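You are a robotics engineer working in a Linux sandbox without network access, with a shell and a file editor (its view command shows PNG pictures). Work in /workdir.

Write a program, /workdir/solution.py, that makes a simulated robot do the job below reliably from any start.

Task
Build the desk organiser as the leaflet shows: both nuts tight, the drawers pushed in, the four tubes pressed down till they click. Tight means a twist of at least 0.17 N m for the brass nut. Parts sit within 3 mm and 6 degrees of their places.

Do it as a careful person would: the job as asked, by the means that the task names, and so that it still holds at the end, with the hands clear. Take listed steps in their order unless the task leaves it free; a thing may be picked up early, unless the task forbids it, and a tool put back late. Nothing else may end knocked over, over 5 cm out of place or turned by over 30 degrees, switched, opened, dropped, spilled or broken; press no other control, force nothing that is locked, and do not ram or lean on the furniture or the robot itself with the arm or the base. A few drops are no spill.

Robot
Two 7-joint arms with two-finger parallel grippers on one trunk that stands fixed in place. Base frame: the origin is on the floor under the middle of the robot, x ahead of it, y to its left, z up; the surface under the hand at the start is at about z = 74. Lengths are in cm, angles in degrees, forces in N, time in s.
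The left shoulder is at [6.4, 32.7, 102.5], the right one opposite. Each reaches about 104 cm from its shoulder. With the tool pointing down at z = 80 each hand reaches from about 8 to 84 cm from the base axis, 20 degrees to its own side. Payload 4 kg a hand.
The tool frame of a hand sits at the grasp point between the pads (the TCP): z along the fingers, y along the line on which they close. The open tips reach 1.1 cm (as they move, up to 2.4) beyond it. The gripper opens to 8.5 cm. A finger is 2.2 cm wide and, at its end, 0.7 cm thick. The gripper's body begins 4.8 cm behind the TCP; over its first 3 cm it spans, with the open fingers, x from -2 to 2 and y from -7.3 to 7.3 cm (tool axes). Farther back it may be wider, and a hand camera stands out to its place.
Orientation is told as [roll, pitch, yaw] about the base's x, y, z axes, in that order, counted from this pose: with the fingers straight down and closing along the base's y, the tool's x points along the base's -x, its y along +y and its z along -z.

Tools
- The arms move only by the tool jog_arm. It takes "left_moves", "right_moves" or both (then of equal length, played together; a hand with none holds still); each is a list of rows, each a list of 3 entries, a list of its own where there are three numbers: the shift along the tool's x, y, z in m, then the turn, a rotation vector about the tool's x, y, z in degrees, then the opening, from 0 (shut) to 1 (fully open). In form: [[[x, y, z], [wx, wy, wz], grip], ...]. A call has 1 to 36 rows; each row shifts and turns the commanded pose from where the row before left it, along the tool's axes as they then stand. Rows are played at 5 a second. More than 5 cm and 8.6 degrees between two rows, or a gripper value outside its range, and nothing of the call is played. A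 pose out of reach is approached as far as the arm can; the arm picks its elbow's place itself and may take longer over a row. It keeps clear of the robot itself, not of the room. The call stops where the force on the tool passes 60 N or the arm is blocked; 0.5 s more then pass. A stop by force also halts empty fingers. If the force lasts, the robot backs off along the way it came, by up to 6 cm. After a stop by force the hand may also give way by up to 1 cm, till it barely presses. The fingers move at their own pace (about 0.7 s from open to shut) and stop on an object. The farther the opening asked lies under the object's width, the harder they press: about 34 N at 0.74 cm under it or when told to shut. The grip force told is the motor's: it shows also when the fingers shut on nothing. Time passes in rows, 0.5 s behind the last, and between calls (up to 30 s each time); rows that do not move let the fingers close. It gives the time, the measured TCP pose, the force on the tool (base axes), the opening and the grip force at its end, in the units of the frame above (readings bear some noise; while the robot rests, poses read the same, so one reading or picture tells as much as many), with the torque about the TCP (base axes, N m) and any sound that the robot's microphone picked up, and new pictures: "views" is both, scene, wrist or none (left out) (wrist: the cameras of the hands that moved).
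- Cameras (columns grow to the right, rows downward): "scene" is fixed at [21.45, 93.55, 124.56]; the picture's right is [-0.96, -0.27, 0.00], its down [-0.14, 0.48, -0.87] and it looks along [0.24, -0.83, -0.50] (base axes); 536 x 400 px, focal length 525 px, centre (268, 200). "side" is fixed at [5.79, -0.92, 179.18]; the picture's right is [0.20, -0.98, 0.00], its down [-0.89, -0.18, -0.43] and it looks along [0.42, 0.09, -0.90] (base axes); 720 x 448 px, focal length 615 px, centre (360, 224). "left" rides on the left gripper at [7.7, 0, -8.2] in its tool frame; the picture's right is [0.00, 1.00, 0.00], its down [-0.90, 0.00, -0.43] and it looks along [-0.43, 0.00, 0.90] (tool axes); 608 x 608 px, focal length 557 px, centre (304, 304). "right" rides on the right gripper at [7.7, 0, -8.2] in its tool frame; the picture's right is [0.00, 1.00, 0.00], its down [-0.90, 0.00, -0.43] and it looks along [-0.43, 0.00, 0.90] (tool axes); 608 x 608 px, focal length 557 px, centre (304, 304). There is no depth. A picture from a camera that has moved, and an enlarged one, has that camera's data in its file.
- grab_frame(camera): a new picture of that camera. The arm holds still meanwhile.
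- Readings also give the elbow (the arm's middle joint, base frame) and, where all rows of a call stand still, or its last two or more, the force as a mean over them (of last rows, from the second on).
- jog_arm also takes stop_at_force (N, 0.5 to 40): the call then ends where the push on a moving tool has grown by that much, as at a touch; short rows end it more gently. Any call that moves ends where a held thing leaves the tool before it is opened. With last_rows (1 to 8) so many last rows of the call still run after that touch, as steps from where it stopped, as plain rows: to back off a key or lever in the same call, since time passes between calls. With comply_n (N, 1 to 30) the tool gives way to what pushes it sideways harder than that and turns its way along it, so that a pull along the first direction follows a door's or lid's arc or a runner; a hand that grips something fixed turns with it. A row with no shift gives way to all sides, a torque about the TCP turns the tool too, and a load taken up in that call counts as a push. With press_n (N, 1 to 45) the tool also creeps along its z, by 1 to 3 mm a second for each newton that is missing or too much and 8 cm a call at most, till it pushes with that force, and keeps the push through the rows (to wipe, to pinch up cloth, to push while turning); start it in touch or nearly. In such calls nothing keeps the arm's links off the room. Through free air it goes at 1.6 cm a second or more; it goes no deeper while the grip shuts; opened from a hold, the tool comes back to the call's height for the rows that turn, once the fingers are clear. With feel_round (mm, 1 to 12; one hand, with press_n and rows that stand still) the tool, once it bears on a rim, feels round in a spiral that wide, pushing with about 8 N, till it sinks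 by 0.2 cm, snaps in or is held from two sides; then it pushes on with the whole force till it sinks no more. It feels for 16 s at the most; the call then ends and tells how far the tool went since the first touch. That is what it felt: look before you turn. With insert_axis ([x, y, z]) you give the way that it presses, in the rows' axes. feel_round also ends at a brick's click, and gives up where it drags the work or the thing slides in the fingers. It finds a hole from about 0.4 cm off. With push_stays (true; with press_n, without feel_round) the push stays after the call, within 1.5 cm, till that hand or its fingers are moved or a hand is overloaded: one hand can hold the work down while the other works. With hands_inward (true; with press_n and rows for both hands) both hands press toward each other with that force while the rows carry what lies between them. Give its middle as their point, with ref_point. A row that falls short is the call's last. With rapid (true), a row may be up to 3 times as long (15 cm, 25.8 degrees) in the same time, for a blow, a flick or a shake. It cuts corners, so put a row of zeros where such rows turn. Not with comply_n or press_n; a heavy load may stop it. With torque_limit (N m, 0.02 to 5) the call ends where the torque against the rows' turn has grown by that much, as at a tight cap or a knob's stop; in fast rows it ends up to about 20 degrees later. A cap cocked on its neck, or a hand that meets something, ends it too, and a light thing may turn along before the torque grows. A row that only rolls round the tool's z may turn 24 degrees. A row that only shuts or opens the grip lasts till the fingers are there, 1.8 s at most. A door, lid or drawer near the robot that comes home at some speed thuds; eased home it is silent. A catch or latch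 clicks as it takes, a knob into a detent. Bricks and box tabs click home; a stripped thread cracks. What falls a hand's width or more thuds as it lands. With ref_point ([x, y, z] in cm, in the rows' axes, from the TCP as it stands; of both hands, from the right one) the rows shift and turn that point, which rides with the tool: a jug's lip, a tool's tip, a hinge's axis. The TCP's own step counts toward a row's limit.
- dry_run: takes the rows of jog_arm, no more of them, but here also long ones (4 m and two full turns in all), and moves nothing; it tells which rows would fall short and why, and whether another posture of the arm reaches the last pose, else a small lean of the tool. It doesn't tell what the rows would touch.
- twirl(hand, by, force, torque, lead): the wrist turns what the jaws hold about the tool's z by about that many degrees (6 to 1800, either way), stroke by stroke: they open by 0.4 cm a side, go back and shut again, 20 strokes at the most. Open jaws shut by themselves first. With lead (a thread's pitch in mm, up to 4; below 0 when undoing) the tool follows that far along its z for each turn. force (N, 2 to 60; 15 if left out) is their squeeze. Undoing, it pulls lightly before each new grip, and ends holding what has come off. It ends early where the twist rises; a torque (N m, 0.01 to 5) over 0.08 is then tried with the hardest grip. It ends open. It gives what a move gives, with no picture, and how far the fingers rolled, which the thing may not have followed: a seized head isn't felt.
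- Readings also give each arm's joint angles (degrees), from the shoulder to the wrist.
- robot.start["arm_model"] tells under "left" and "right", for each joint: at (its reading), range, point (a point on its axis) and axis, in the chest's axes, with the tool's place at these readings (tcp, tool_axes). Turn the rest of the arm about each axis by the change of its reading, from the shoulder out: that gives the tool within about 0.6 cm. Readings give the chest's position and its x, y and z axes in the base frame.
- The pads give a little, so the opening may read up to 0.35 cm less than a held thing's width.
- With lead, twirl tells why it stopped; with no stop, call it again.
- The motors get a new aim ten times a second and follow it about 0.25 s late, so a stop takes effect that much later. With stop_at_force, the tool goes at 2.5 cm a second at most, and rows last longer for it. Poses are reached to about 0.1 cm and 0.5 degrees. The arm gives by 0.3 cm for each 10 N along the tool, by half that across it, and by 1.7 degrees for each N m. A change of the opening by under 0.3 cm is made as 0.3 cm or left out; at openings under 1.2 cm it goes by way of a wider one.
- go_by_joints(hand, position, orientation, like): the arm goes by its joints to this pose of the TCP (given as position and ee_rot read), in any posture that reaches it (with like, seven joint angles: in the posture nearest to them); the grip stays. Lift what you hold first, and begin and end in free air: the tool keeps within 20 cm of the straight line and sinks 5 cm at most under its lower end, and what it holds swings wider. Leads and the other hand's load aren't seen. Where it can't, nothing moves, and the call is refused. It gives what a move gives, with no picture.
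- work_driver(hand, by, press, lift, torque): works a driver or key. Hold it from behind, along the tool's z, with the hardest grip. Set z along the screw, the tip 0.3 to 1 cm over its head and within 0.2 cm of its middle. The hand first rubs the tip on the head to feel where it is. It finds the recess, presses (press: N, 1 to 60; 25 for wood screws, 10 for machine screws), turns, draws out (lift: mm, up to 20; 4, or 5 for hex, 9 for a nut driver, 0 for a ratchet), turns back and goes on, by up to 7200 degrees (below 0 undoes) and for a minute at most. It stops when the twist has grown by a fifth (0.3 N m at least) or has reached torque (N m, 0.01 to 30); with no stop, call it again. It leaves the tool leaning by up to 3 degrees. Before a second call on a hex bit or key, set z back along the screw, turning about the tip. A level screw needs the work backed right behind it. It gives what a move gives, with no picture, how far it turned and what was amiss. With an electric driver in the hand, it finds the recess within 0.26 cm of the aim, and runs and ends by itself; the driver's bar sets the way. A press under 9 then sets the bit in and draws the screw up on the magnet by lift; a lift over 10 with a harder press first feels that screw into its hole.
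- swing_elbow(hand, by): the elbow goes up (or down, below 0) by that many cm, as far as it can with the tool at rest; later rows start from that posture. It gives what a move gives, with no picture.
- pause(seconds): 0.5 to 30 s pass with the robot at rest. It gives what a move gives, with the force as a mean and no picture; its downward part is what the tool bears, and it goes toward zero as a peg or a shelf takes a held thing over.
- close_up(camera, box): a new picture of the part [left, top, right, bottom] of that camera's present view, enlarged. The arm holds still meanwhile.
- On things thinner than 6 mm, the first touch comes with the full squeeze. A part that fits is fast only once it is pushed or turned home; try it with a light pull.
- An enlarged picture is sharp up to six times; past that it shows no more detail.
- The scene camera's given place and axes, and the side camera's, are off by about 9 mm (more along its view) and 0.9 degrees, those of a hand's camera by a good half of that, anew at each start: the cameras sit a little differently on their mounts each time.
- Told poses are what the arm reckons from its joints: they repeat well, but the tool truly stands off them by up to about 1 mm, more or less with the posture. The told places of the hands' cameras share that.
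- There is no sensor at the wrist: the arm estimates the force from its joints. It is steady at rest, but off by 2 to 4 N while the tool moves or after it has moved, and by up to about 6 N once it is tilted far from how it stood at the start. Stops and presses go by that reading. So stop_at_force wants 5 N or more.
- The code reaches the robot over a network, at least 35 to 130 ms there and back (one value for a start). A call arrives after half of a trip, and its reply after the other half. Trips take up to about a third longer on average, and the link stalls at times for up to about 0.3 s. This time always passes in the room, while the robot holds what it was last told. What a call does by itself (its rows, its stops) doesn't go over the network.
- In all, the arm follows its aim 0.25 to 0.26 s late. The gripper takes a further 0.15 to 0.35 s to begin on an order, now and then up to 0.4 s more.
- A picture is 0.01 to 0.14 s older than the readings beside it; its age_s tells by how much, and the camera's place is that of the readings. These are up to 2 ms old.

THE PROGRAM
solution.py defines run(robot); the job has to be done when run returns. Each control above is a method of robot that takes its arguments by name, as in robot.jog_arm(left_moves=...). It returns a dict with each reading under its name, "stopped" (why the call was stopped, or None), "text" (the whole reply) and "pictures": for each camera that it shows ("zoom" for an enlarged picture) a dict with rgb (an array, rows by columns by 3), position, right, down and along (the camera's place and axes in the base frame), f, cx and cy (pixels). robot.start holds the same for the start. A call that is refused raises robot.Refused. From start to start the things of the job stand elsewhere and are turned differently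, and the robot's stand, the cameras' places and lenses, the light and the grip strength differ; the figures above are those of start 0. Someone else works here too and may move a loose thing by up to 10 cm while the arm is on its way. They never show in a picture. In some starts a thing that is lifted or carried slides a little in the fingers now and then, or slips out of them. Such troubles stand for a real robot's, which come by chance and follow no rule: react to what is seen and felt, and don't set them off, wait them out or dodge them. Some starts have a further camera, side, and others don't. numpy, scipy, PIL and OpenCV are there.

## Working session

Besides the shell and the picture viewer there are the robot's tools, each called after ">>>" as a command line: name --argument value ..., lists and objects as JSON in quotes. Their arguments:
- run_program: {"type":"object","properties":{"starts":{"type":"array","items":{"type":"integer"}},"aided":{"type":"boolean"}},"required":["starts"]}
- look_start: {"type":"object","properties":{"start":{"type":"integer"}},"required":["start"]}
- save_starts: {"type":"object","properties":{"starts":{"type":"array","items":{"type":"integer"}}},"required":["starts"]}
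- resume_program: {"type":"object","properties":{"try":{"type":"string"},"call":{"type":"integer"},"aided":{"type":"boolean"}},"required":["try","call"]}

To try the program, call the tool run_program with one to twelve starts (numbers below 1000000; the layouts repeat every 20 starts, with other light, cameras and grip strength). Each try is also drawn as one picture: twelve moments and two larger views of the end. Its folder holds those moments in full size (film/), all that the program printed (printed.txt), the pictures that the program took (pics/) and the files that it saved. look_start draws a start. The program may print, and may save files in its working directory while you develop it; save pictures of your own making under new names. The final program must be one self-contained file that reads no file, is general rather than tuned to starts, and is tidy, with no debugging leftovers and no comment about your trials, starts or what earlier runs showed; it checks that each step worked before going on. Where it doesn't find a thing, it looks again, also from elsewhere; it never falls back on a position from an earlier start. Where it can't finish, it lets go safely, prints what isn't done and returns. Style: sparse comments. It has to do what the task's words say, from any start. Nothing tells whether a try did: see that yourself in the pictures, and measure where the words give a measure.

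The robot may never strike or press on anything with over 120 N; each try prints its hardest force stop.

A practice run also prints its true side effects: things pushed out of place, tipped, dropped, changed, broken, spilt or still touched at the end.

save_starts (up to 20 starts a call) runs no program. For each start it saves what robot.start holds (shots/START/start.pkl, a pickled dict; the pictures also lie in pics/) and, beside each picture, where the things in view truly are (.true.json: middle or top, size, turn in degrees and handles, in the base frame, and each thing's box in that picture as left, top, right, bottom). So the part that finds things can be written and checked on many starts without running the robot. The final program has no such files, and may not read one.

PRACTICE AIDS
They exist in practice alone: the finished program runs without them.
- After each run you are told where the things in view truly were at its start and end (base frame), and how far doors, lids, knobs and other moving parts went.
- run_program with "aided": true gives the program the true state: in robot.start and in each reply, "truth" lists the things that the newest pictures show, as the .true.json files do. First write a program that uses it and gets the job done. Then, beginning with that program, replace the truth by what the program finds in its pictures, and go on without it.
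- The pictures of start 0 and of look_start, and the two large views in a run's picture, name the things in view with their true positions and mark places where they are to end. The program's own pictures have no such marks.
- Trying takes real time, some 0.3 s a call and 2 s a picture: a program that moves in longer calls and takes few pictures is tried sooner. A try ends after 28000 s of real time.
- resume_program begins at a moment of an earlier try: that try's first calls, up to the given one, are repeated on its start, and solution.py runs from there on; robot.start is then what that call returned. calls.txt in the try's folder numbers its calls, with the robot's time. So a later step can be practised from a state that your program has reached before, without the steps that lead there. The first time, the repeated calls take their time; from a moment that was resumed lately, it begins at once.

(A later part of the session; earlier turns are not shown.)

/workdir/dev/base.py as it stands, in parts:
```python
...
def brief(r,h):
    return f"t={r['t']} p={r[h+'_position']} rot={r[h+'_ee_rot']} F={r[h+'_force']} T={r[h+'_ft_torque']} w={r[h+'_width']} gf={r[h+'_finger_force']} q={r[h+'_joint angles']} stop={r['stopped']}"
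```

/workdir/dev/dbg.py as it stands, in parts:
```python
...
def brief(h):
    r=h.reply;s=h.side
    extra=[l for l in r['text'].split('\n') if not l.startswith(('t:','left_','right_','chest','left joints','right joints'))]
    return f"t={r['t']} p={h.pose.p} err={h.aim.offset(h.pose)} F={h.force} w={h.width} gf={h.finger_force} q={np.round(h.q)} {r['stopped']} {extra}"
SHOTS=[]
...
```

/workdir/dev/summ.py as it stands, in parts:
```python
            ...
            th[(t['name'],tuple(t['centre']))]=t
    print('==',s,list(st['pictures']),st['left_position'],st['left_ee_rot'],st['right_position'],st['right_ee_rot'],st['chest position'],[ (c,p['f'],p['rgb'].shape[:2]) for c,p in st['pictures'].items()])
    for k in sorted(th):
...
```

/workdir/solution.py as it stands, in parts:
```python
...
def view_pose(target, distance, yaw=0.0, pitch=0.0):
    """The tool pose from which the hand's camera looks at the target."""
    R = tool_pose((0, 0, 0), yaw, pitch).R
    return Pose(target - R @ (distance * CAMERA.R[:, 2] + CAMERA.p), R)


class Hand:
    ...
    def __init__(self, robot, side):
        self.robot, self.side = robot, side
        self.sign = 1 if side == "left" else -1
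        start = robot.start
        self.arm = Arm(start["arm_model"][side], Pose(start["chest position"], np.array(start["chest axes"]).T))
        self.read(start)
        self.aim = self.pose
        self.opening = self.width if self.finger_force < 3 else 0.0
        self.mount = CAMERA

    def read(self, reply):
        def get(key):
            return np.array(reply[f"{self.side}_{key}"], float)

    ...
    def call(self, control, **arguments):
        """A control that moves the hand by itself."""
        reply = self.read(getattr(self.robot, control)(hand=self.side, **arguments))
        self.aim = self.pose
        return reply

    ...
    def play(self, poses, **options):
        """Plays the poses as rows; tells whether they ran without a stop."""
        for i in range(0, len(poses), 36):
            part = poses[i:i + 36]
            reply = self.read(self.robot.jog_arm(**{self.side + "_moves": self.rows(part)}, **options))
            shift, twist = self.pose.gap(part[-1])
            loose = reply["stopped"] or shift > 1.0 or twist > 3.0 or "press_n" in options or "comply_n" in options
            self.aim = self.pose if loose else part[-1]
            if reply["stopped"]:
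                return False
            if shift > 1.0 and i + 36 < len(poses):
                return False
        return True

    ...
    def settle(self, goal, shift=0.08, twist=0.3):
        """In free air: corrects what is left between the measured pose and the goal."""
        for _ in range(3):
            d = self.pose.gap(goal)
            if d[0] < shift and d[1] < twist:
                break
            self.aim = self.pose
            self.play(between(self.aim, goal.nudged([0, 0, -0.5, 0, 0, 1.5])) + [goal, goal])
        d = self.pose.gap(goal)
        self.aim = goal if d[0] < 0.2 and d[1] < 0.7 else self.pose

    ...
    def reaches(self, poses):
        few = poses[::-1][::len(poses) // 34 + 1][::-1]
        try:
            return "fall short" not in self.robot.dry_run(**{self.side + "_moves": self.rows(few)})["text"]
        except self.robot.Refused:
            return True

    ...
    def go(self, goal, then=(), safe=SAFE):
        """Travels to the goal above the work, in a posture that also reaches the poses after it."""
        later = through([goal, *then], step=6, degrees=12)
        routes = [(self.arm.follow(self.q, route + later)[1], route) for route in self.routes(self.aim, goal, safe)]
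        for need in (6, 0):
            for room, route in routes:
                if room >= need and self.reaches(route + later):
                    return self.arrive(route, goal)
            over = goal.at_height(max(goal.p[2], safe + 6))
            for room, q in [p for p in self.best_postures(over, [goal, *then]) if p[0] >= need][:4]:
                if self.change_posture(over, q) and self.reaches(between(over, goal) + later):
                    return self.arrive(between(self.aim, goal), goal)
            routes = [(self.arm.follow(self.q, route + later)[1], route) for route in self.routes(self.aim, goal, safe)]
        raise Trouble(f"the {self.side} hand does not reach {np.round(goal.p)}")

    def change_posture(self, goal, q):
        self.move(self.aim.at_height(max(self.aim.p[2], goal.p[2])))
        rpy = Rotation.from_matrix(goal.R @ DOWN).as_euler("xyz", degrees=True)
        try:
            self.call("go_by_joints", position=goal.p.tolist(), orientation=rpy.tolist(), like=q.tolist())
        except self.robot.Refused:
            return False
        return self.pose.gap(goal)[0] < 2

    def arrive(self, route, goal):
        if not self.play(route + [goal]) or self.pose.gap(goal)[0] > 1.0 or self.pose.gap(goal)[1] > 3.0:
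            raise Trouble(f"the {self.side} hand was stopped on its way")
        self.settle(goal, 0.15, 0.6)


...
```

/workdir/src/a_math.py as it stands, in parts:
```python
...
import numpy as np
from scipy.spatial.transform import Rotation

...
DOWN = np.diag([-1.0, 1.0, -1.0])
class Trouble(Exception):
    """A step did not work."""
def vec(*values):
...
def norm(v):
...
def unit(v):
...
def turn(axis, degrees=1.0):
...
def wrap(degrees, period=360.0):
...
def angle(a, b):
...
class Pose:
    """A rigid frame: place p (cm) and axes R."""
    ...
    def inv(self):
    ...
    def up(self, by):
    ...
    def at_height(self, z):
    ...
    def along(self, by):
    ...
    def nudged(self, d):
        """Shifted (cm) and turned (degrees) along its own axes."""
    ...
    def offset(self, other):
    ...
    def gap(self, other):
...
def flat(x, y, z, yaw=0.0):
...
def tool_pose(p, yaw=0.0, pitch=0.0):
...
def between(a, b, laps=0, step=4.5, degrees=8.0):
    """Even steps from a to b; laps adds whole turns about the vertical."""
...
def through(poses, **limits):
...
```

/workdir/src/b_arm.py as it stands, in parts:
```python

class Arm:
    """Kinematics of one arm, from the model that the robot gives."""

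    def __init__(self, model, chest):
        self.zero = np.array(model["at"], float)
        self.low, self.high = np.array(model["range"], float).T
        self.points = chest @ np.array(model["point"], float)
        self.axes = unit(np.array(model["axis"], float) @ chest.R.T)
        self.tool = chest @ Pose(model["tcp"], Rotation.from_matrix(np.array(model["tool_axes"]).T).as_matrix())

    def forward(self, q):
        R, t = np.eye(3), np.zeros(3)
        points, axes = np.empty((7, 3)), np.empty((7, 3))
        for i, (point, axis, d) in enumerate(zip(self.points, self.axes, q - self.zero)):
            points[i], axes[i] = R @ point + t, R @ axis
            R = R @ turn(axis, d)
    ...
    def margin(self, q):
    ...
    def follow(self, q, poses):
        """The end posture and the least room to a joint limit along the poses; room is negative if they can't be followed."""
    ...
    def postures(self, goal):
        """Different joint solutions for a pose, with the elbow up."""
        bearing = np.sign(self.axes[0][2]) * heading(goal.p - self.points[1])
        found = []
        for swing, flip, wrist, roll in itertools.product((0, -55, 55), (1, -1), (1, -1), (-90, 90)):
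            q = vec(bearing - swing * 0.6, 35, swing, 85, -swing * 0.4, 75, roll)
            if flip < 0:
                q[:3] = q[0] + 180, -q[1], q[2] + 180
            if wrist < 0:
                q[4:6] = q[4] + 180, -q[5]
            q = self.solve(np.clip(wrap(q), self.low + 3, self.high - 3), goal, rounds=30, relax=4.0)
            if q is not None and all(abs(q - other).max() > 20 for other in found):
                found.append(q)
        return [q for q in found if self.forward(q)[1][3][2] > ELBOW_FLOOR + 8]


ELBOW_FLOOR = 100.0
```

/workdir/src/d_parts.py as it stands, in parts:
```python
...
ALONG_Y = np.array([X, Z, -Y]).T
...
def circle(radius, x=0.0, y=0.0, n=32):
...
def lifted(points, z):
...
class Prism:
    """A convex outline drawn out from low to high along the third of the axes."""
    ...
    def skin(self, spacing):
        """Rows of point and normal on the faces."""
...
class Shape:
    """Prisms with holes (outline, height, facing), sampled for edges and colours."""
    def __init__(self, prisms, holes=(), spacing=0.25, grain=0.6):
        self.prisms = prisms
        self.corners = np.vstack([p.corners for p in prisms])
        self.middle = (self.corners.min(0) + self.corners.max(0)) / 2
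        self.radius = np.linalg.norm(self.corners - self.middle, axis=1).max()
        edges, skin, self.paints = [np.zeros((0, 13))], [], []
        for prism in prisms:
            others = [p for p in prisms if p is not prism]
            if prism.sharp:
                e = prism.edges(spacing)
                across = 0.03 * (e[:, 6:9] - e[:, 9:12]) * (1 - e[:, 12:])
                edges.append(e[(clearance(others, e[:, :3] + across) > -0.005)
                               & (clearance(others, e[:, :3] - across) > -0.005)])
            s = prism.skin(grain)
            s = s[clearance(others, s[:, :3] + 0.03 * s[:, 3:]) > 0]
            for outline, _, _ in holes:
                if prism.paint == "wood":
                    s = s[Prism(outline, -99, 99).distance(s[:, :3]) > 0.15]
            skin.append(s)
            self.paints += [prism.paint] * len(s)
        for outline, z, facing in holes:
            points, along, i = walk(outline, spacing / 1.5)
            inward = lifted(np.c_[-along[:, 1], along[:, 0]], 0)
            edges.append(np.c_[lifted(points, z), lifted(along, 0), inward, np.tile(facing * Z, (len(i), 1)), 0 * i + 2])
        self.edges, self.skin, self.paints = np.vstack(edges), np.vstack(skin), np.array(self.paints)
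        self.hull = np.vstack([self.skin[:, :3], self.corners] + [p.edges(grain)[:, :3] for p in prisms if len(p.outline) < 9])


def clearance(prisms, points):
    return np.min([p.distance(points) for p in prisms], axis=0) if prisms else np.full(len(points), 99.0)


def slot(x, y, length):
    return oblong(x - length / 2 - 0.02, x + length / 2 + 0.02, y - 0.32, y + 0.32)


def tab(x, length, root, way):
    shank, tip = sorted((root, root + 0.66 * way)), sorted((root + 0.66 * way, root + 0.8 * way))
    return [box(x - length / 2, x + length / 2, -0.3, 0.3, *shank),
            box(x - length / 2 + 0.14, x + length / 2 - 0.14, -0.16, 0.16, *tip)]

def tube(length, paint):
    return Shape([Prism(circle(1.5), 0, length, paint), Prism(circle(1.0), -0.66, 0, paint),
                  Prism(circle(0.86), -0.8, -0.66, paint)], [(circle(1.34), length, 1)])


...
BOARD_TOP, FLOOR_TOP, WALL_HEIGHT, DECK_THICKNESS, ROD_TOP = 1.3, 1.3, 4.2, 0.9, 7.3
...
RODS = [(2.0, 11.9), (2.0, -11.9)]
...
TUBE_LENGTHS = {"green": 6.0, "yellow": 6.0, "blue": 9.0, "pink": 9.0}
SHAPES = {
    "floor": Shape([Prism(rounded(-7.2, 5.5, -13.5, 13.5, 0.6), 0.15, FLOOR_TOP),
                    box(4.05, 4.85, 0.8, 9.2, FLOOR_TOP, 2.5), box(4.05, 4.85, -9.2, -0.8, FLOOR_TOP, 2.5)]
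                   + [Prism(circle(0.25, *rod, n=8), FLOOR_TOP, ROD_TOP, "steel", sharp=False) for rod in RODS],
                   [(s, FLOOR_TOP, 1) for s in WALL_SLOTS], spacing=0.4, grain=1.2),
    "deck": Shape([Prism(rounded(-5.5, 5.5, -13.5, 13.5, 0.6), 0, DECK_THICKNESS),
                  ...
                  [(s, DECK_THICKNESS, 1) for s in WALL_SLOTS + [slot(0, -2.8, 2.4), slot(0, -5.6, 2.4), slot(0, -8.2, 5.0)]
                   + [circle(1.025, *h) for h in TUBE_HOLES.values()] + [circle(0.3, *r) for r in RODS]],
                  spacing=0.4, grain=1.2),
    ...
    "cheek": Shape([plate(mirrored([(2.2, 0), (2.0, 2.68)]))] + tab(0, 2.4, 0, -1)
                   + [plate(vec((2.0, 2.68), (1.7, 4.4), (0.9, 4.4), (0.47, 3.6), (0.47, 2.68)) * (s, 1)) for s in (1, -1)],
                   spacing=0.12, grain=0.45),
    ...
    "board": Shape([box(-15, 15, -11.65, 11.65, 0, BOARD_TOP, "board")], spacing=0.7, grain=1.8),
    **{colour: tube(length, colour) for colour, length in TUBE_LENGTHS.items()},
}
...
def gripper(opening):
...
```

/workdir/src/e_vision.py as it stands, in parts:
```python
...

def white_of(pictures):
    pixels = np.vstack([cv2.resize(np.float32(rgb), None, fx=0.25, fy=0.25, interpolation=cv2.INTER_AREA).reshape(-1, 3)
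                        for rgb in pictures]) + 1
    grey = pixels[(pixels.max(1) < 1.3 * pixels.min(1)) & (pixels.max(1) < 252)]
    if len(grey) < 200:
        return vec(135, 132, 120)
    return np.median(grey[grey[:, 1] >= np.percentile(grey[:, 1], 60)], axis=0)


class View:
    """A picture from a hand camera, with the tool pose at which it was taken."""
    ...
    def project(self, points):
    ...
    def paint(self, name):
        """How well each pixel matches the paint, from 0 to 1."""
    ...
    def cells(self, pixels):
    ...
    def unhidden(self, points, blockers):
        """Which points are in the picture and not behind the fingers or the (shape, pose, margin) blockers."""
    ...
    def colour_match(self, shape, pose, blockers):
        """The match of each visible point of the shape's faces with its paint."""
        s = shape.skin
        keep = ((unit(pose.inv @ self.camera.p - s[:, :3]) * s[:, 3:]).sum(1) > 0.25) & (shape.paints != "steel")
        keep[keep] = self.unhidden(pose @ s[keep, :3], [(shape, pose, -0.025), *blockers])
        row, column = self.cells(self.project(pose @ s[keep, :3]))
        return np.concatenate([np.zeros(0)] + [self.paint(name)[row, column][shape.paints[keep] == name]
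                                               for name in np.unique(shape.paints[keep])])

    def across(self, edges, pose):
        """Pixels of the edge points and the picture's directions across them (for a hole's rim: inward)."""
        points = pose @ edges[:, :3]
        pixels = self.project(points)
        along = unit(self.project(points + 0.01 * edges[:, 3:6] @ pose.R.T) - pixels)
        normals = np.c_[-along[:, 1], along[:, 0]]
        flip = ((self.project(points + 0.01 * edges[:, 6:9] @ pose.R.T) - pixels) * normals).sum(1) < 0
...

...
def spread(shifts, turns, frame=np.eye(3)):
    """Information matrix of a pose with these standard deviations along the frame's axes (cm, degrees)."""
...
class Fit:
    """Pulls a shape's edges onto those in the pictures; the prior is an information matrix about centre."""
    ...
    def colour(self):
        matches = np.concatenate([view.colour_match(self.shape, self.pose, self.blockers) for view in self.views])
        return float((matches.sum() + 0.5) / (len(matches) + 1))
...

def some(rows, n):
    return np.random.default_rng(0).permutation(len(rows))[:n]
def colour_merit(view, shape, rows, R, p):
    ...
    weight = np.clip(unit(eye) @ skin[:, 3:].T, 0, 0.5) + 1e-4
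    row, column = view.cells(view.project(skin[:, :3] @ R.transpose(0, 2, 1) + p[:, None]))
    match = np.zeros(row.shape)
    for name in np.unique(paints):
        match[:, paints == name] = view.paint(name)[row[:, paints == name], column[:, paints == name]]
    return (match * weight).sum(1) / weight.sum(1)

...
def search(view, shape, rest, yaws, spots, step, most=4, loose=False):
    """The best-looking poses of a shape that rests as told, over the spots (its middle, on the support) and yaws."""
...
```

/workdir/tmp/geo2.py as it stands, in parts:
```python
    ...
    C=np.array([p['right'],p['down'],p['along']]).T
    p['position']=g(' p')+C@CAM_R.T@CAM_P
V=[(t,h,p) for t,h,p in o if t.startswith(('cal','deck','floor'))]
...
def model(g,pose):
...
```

```bash
cd /workdir; python - <<'E'
s=open('src/d_parts.py').read()
s=s.replace("[circle(0.3, *r) for r in RODS]","[circle(0.32, *r) for r in RODS]").replace("[(circle(1.34), length, 1)]","[(circle(1.32), length, 1)]")
s=s.replace("(0.47, 3.6), (0.47, 2.68)","(0.45, 3.6), (0.45, 2.68)")
s=s.replace("""        self.middle = (self.corners.min(0) + self.corners.max(0)) / 2
""","""        self.low, self.high = self.corners.min(0), self.corners.max(0)
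        self.middle = (self.low + self.high) / 2
""")
s=s.replace("""if len(p.outline) < 9])

""","""if len(p.outline) < 9])

    def distance(self, points, horizon=1.5):
        near = points[((points > self.low - horizon) & (points < self.high + horizon)).all(1)]
        return float(clearance(self.prisms, near).min(initial=horizon))


def room_between(a, pose_a, b, pose_b):
    \"\"\"About how far apart two shapes are, up to 1.5 cm.\"\"\"
    d = pose_a.inv @ pose_b
    if norm(d @ b.middle - np.clip(d @ b.middle, a.low, a.high)) > b.radius + 1.5:
        return 1.5
    return min(a.distance(d @ b.hull), b.distance(d.inv @ a.hull))

""")
s=s.replace("""    **{colour: tube(""","""    "leaflet": Shape([Prism(vec((0, 0), (16, 0), (16, 40), (10, 40)), -36, 23, axes=ALONG_Y, sharp=False)], grain=5),
    **{colour: tube(""")
open('src/d_parts.py','w').write(s)
s=open('src/e_vision.py').read()
a=s.index('        """The match of each visible point');b=s.index("    def across(")
s=s[:a]+'''        """The paint of each visible point of the shape's faces, and how well the picture matches it."""
        s = shape.skin
        keep = ((unit(pose.inv @ self.camera.p - s[:, :3]) * s[:, 3:]).sum(1) > 0.25) & (shape.paints != "steel")
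        keep[keep] = self.unhidden(pose @ s[keep, :3], [(shape, pose, -0.025), *blockers])
        return shape.paints[keep], self.match(shape.paints[keep], pose @ s[keep, :3])

    def match(self, paints, points):
        row, column = self.cells(self.project(points))
        match = np.zeros(row.shape)
        for name in np.unique(paints):
            match[..., paints == name] = self.paint(name)[row[..., paints == name], column[..., paints == name]]
        return match

'''+s[b:]
a=s.index("        matches = np.concatenate([view.colour_match");b=s.index("def some(")
s=s[:a]+'''        paints, match = map(np.concatenate, zip(*(v.colour_match(self.shape, self.pose, self.blockers) for v in self.views)))
        _, kind, counts = np.unique(paints, return_inverse=True, return_counts=True)
        weight = counts[kind] ** -0.5
        return float((match @ weight + 0.25) / (weight.sum() + 0.5))

    @property
    def quality(self):
        return self.support * min(1.0, self.colour / 0.9) * self.count / (self.count + 4)


'''+s[b:]
s=s.replace('''    row, column = view.cells(view.project(skin[:, :3] @ R.transpose(0, 2, 1) + p[:, None]))
    match = np.zeros(row.shape)
    for name in np.unique(paints):
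        match[:, paints == name] = view.paint(name)[row[:, paints == name], column[:, paints == name]]
''','''    match = view.match(paints, skin[:, :3] @ R.transpose(0, 2, 1) + p[:, None])
''')
open('src/e_vision.py','w').write(s)
s=open('src/b_arm.py').read()
s=s.replace("\n\nELBOW_FLOOR = 100.0\n","")
s=s.replace("class Arm:","ELBOW_FLOOR = 100.0\n\n\nclass Arm:",1)
s=s.replace("""        self.tool = chest @ Pose(model["tcp"], Rotation.from_matrix(np.array(model["tool_axes"]).T).as_matrix())
""","""        self.tool = chest @ Pose(model["tcp"], Rotation.from_matrix(np.array(model["tool_axes"]).T).as_matrix())
        self.shoulder = self.points[1]

    def stretch(self, tool):
        \"\"\"From the shoulder to the wrist.\"\"\"
        return tool.along(-WRIST).p - self.shoulder
""").replace("ELBOW_FLOOR = 100.0\n","ELBOW_FLOOR, WRIST = 100.0, 31.0\n",1).replace("goal.p - self.points[1]","self.stretch(goal)")
open('src/b_arm.py','w').write(s)
E
cat > src/c_hand.py <<'E'


FULL_OPENING = 8.5
CAMERA = Pose((7.7, 0, -8.2), turn(Y, -25.4) @ turn(Z, 90))


def view_pose(target, distance, yaw=0.0, pitch=0.0):
    """The tool pose from which the hand's camera looks at the target."""
    R = tool_pose((0, 0, 0), yaw, pitch).R
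    return Pose(target - R @ (distance * CAMERA.R[:, 2] + CAMERA.p), R)


class Hand:
    """One arm with its gripper and camera; keeps the commanded pose, since the rows are steps from it."""

    def __init__(self, robot, side):
        self.robot, self.side = robot, side
        self.sign = 1 if side == "left" else -1
        start = robot.start
        self.arm = Arm(start["arm_model"][side], Pose(start["chest position"], np.array(start["chest axes"]).T))
        self.read(start)
        self.aim = self.pose
        self.opening = self.width if self.finger_force < 3 else 0.0
        self.mount, self.white = CAMERA, None
        self.load, self.held, self.grasp = None, None, None

    def read(self, reply):
        def get(key):
            return np.array(reply[f"{self.side}_{key}"], float)

        self.reply = reply
        self.pose = Pose(get("position"), Rotation.from_euler("xyz", get("ee_rot"), degrees=True).as_matrix() @ DOWN)
        self.q, self.force = get("joint angles"), get("force")
        self.width, self.finger_force = float(get("width")), float(get("finger_force"))
        return reply

    def look(self):
        picture = self.robot.grab_frame(camera=self.side)["pictures"][self.side]
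        return View(picture, self.pose.p, self.mount, self.width, self.white)

    def call(self, control, **arguments):
        """A control that moves the hand by itself."""
        reply = self.read(getattr(self.robot, control)(hand=self.side, **arguments))
        self.aim = self.pose
        return reply

    def rows(self, poses):
        grip = float(np.clip(self.opening / FULL_OPENING, 0, 1))
        steps = [a.offset(b) for a, b in zip([self.aim] + poses, poses)]
        return [[(d[:3] / 100).tolist(), d[3:].tolist(), grip] for d in steps]

    def play(self, poses, **options):
        """Plays the poses as rows; tells whether they ran without a stop."""
        for i in range(0, len(poses), 36):
            part = poses[i:i + 36]
            reply = self.read(self.robot.jog_arm(**{self.side + "_moves": self.rows(part)}, **options))
            shift, twist = self.pose.gap(part[-1])
            astray = reply["stopped"] or shift > 1.0 or twist > 3.0 or "press_n" in options or "comply_n" in options
            self.aim = self.pose if astray else part[-1]
            if reply["stopped"] or (shift > 1.0 and i + 36 < len(poses)):
                return False
        return True

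    def move(self, *goals, step=4.5, **options):
        return self.play(through([self.aim, *goals], step=step), **options)

    def settle(self, goal, shift=0.06, twist=0.3):
        """In free air: corrects what is left between the measured pose and the goal."""
        for _ in range(3):
            d = self.pose.gap(goal)
            if d[0] < shift and d[1] < twist:
                break
            self.aim = self.pose
            self.play(between(self.aim, goal.up(0.4).nudged([0, 0, 0, 0, 0, 1.2])) + [goal, goal])
        d = self.pose.gap(goal)
        self.aim = goal if d[0] < 0.2 and d[1] < 0.7 else self.pose

    def set_opening(self, opening):
        if abs(opening - self.opening) > 0.05:
            self.opening = opening
            self.play([self.aim])

    def strain(self, tool):
        """How awkward a tool pose is for this arm; infinite where it is out of reach."""
        stretch, tilt = norm(self.arm.stretch(tool)), angle(tool.R[:, 2], -Z)
        if not 27 < stretch < 72.6 or tilt > 63:
            return np.inf
        return ((tilt / 30) ** 2 + 0.45 * (1 + tool.R[0, 0]) + (max(stretch - 67, 0) / 4) ** 2
                + (max(36 - stretch, 0) / 6) ** 2 + 0.01 * max(-self.sign * tool.p[1], 0))

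    def within_reach(self, tool, pivot):
        """The pose, leaned about the pivot till the arm reaches it."""
        for _ in range(12):
            stretch = self.arm.stretch(tool)
            if norm(stretch) < 69:
                break
            R = turn(unit(np.cross(stretch, Z)), 4)
            tool = Pose(pivot + R @ (tool.p - pivot), R @ tool.R)
        return tool

    def reaches(self, poses):
        few = poses[::-1][::len(poses) // 34 + 1][::-1]
        try:
            return "fall short" not in self.robot.dry_run(**{self.side + "_moves": self.rows(few)})["text"]
        except self.robot.Refused:
            return True

    @staticmethod
    def routes(start, goal, safe):
        lift, over = (p.at_height(max(p.p[2], safe)) for p in (start, goal))
        for laps in (0, 1, -1):
            across = between(lift, over, laps)
            if laps == 0 or len(across) <= 42:
                yield between(start, lift) + across + between(over, goal)

    def station(self, R):
        """A pose in free air on the arm's own side."""
        return Pose(vec(40, 26 * self.sign, 108) + 12 * R[:, 2] * (1, 1, 0), R)

    def postures_for(self, goal, then, safe):
        """Postures at the station from which the goal and the poses after it can be reached, best first."""
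        station = self.station(goal.R)
        path = through([station, goal.at_height(max(goal.p[2], safe)), goal, *then], step=7, degrees=12)
        outward = self.sign * unit(np.cross(Z, self.arm.stretch(station)))
        scored = []
        for q in self.arm.postures(station):
            swing = outward @ (self.arm.forward(q)[1][3] - self.arm.shoulder)
            room = min(self.arm.follow(q, path)[1], self.arm.margin(q)) if swing > -5 else -1
            if room >= 0:
                scored.append((min(room, 30) - 0.4 * abs(swing - 12) - 0.02 * abs(q - self.q).max(), room, q))
        return [s[1:] for s in sorted(scored, key=lambda s: -s[0])]

    def can_go(self, goal, then, safe):
        later = through([goal, *then], step=7, degrees=12)
        return (any(self.arm.follow(self.q, route + later)[1] >= 0 for route in self.routes(self.aim, goal, safe))
                or bool(self.postures_for(goal, then, safe)))

    def go(self, goal, then=(), safe=100.0):
        """Travels to the goal over the work, in a posture that also reaches the poses after it."""
        later = through([goal, *then], step=7, degrees=12)

        def direct(need):
            for route in self.routes(self.aim, goal, safe):
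                if self.arm.follow(self.q, route + later)[1] >= need and self.reaches(route + later):
                    return route

        route, postures = direct(5), None
        for need in (5, 0):
            if not route and not need:
                route = direct(0)
            if not route and postures is None:
                postures = self.postures_for(goal, then, safe)
            for room, q in postures[:3] if not route else ():
                if room >= need and self.change_posture(self.station(goal.R), q):
                    route = direct(0)
                    if route:
                        break
        if not route:
            raise Trouble(f"the {self.side} hand does not reach {np.round(goal.p)}")
        if not self.play(route + [goal]) or self.pose.gap(goal)[0] > 1.0 or self.pose.gap(goal)[1] > 3.0:
            raise Trouble(f"the {self.side} hand was stopped on its way")

    def change_posture(self, goal, q):
        lift = self.aim.at_height(max(self.aim.p[2], 100.0))
        if not self.move(lift, self.station(lift.R)):
            raise Trouble(f"the {self.side} hand was stopped on its way")
        rpy = Rotation.from_matrix(goal.R @ DOWN).as_euler("xyz", degrees=True)
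        try:
            self.call("go_by_joints", position=goal.p.tolist(), orientation=rpy.tolist(), like=q.tolist())
        except self.robot.Refused:
            return False
        return self.pose.gap(goal)[0] < 2
E
cat > src/f_world.py <<'E'


def resting(kind, axis=X, degrees=0.0):
    R = turn(axis, degrees)
    return Pose((0, 0, -(SHAPES[kind].corners @ R[2]).min()), R)


# How things may rest: the pose on their support, the period of the yaw, the search step, and whether in a slot.
RESTS = {
    "floor": [(Pose(), 360, 1.0, False)],
    "deck": [(Pose(), 360, 1.0, False)],
    "board": [(Pose(), 180, 1.2, False)],
    "reel": [(Pose(1.6 * Z), 180, 0.45, True), (resting("reel"), 180, 0.45, False),
             (resting("reel", X, 63.5), 360, 0.45, False), (resting("reel", X, 90), 0, 0.45, False)],
    "nut": [(Pose(), 0, 0.3, False), (resting("nut", X, 180), 0, 0.3, False), (resting("nut", Y, 90), 360, 0.3, False)],
    "drawer": [(Pose(), 360, 0.7, False)] + [(resting("drawer", *r), 360, 0.7, False)
                                             for r in ((X, 90), (X, -90), (Y, 90), (X, 180))],
    **{kind: [(Pose(), 180, 0.35, True), (resting(kind, X, 90), period, 0.5, False)]
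       for kind, period in (("wall", 180), ("cheek", 360), ("divider", 360))},
    **{kind: [(Pose(), 0, 0.45, True), (resting(kind, Y, 90), 360, 0.5, False), (resting(kind, X, 180), 0, 0.45, False)]
       for kind in TUBE_LENGTHS},
}
PLATFORMS = {"board": BOARD_TOP, "floor": FLOOR_TOP, "deck": DECK_THICKNESS}
SEEN, CERTAIN = 0.5, 0.78


class Thing:
    def __init__(self, kind, pose):
        self.kind, self.shape, self.pose = kind, SHAPES[kind], pose
        self.seat = None

    @property
    def middle(self):
        return self.pose @ self.shape.middle

    @property
    def top(self):
        return (self.pose @ self.shape.corners)[:, 2].max()


def grid(low, high, step):
    return np.stack(np.meshgrid(*(np.arange(a, b + 1e-6, step) for a, b in zip(low, high))), -1).reshape(-1, 2)


class World:
    """What is known of the things on the table; a thing in a hand is not among them."""

    def __init__(self):
        self.table, self.things = 74.0, []

    def all(self, kind):
        return [t for t in self.things if t.kind == kind]

    def add(self, kind, pose):
        self.things.append(Thing(kind, pose))
        return self.things[-1]

    def blockers(self, skip=()):
        return [(t.shape, t.pose, -0.03 if t.kind in PLATFORMS else 0.05)
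                for t in self.things if t not in skip and t.kind != "leaflet"]

    def level(self, spots, skip=()):
        """The height of what a thing would rest on at these spots."""
        z = np.full(len(spots), self.table)
        for t in self.things:
            if t.kind in PLATFORMS and t not in skip:
                local = (t.pose.inv @ lifted(spots, t.pose.p[2]))[:, :2]
                on = ((local > t.shape.low[:2]) & (local < t.shape.high[:2])).all(1)
                z[on] = np.maximum(z[on], t.pose.p[2] + PLATFORMS[t.kind])
        return z

    def room(self, shape, pose, skip=()):
        """The least gap to the other things; flat supports count as a little farther, as their height is well known."""
        gaps = [(pose @ shape.corners)[:, 2].min() - self.table + 0.08]
        gaps += [room_between(shape, pose, t.shape, t.pose) + 0.08 * (t.kind in PLATFORMS) for t in self.things if t not in skip]
        return min(gaps)

    def taken(self, kind, pose, skip):
        """Whether a known thing already fills this place."""
        inner = pose @ (SHAPES[kind].skin[:, :3] - 0.15 * SHAPES[kind].skin[:, 3:])
        return any((clearance(t.shape.prisms, t.pose.inv @ inner) < 0.1).mean() > 0.3
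                   for t in self.things if t not in skip and t.kind not in PLATFORMS and t.kind != "leaflet"
                   and norm(t.middle - pose @ SHAPES[kind].middle) < t.shape.radius + SHAPES[kind].radius)

    def fit(self, kind, pose, views, skip=(), extra=(), reach=0.4, slack=1.0):
        spin = 0.3 if kind in ROUND and pose.tilt < 10 else 4
        prior = spread((0.6, 0.6, 0.15 * slack), (slack, slack, spin), pose.R.T)
        if kind in ROUND:
            prior[3:, 3:] += 10 * np.outer(ROUND[kind], ROUND[kind])
        return Fit(SHAPES[kind], pose, views, prior, self.blockers(skip) + list(extra), reach)

    def find(self, kind, views, low, high, skip=(), yaws=None, count=1, loose=False):
        """Up to count fits of a kind of thing whose middle lies between low and high, best first."""
        shape, fits = SHAPES[kind], []
        for rest, period, step, slotted in RESTS[kind]:
            spots = grid(low, high, step)
            spots = lifted(spots, self.table if kind in PLATFORMS else self.level(spots, skip))
            pitch = np.degrees(1.2 * step / shape.radius)
            turns = np.arange(0, period or 1, pitch)
            if slotted:
                spots = spots[spots[:, 2] > self.table + 0.5]
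                turns = [t.pose.yaw for t in self.things if t.kind in ("board", "floor")] if period else turns
            elif yaws is not None:
                turns = np.arange(yaws[0], yaws[1], pitch)
            poses = [f for view in views for f in search(view, shape, rest, turns, spots, step, count + 2, loose)]
            tried = []
            for _, pose in sorted(poses, key=lambda f: -f[0]):
                if len(tried) < 4 * count + 4 and not self.taken(kind, pose, skip) and not any(
                        norm(pose.p - p.p) < step and (not period or abs(wrap(pose.gap(p)[1], period)) < 12) for p in tried):
                    tried.append(pose)
                    fits.append(self.fit(kind, pose, views, skip, reach=0.8 * step, slack=1 + 4 * loose))
            kept = []
            for fit in sorted(fits, key=lambda f: -f.quality):
                if fit.quality > SEEN and all(room_between(shape, fit.pose, shape, k.pose) > -0.15
                                              and norm(fit.pose @ shape.middle - k.pose @ shape.middle) > 1.2 for k in kept):
                    kept.append(fit)
            if len(kept) >= count and kept[count - 1].quality > CERTAIN:
                break
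        return kept[:count]


ROUND = {"nut": Z, "reel": Y, **{kind: Z for kind in TUBE_LENGTHS}}


def calibrate(mount, views, things):
    """The camera's place on the hand, and the flat things' poses, from views of them from several sides."""
    poses = [t.pose for t in things]
    for rough in (True, False):
        sights = []
        for view, (i, thing) in itertools.product(views, enumerate(things)):
            view.camera, pose = view.tool @ mount, poses[i]
            if rough:
                spots = lifted(grid((pose @ thing.shape.middle)[:2] - 2.5, (pose @ thing.shape.middle)[:2] + 2.5, 0.5), pose.p[2])
                pose = next((p for _, p in search(view, thing.shape, Pose(), pose.yaw + vec(-1.5, 0, 1.5), spots, 0.5, 1)), pose)
            fit = Fit(thing.shape, pose, [view], spread((1, 1, 1), (1, 1, 2)), reach=0.5 if rough else 0.25)
            if fit.quality > 0.6 and fit.count > 120:
                noise = 9 * np.linalg.inv(fit.information) + np.diag([0.02] * 3 + [0.06] * 3) ** 2
                sights.append((view.tool, view.camera.inv @ fit.pose, i, np.linalg.cholesky(np.linalg.inv(noise)).T))

        def unpack(x):
            return CAMERA.nudged(x[:6]), [flat(*x[6 + 4 * i:10 + 4 * i]) for i in range(len(things))]

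        def misses(x):
            camera, at = unpack(x)
            return np.concatenate([x[:6] / 0.8, (x[6:] - first[6:]) / 5]
                                  + [w @ (tool @ camera @ seen).offset(at[i]) for tool, seen, i, w in sights])

        first = np.concatenate([CAMERA.offset(mount)] + [np.r_[p.p, p.yaw] for p in poses])
        x = least_squares(misses, first, loss="soft_l1", f_scale=2).x
        mount, poses = unpack(x)
    for view in views:
        view.camera = view.tool @ mount
    good = (abs(misses(x)[len(x):]).reshape(-1, 6).max(1) < 6)
    return mount, poses, len({id(s[0]) for s, ok in zip(sights, good) if ok})
E
sed -i 's/^from scipy.spatial.transform import Rotation/from scipy.optimize import least_squares\nfrom scipy.spatial.transform import Rotation/' src/a_math.py
cat > tmp/t2.py <<'E'
exec(open('dev/v3.py').read())
print(CAMERA.R, len(gripper(2).hull))
for h in 'lr':
    vs=[V[f'cal{i}{h}'] for i in range(7)]
    for sub in(vs,vs[:4],vs[3:]):
        t=time.time();m,p,n=calibrate(CAMERA,sub,[Thing('floor',flat(57,11.5,74,.5)),Thing('deck',flat(40.5,10.5,74,0))]);print(CAMERA.offset(m),[(q.p,round(q.yaw,2)) for q in p],n,time.time()-t)
E
python tmp/t2.py
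```

```text
[[ 0.   -0.9  -0.43]
 [ 1.    0.    0.  ]
 [ 0.   -0.43  0.9 ]] 1439
[ 0.15 -0.63 -0.29 -0.02 -0.41 -0.24] [(array([56.46, 10.99, 73.93]), -0.02), (array([39.95, 11.  , 74.  ]), -0.02)] 7 5.345552206039429
[ 0.14 -0.6  -0.33 -0.01 -0.39 -0.23] [(array([56.47, 10.99, 73.97]), -0.02), (array([39.96, 11.  , 74.03]), -0.02)] 4 1.9303853511810303
[ 0.14 -0.63 -0.27 -0.01 -0.4  -0.25] [(array([56.46, 10.99, 73.91]), -0.01), (array([39.94, 11.  , 73.98]), -0.02)] 4 1.8901710510253906
[ 0.15 -0.29  0.04  0.03  0.27 -0.13] [(array([56.5 , 10.93, 73.93]), -0.16), (array([39.99, 10.97, 73.99]), -0.18)] 7 4.913658857345581
[ 0.16 -0.28  0.01  0.02  0.25 -0.09] [(array([56.5 , 10.91, 73.97]), -0.21), (array([39.99, 10.97, 74.02]), -0.24)] 4 2.002609968185425
[ 0.14 -0.3   0.12  0.03  0.29 -0.43] [(array([56.49, 11.  , 73.85]), 0.15), (array([39.97, 10.95, 73.89]), 0.12)] 4 2.0095934867858887
```

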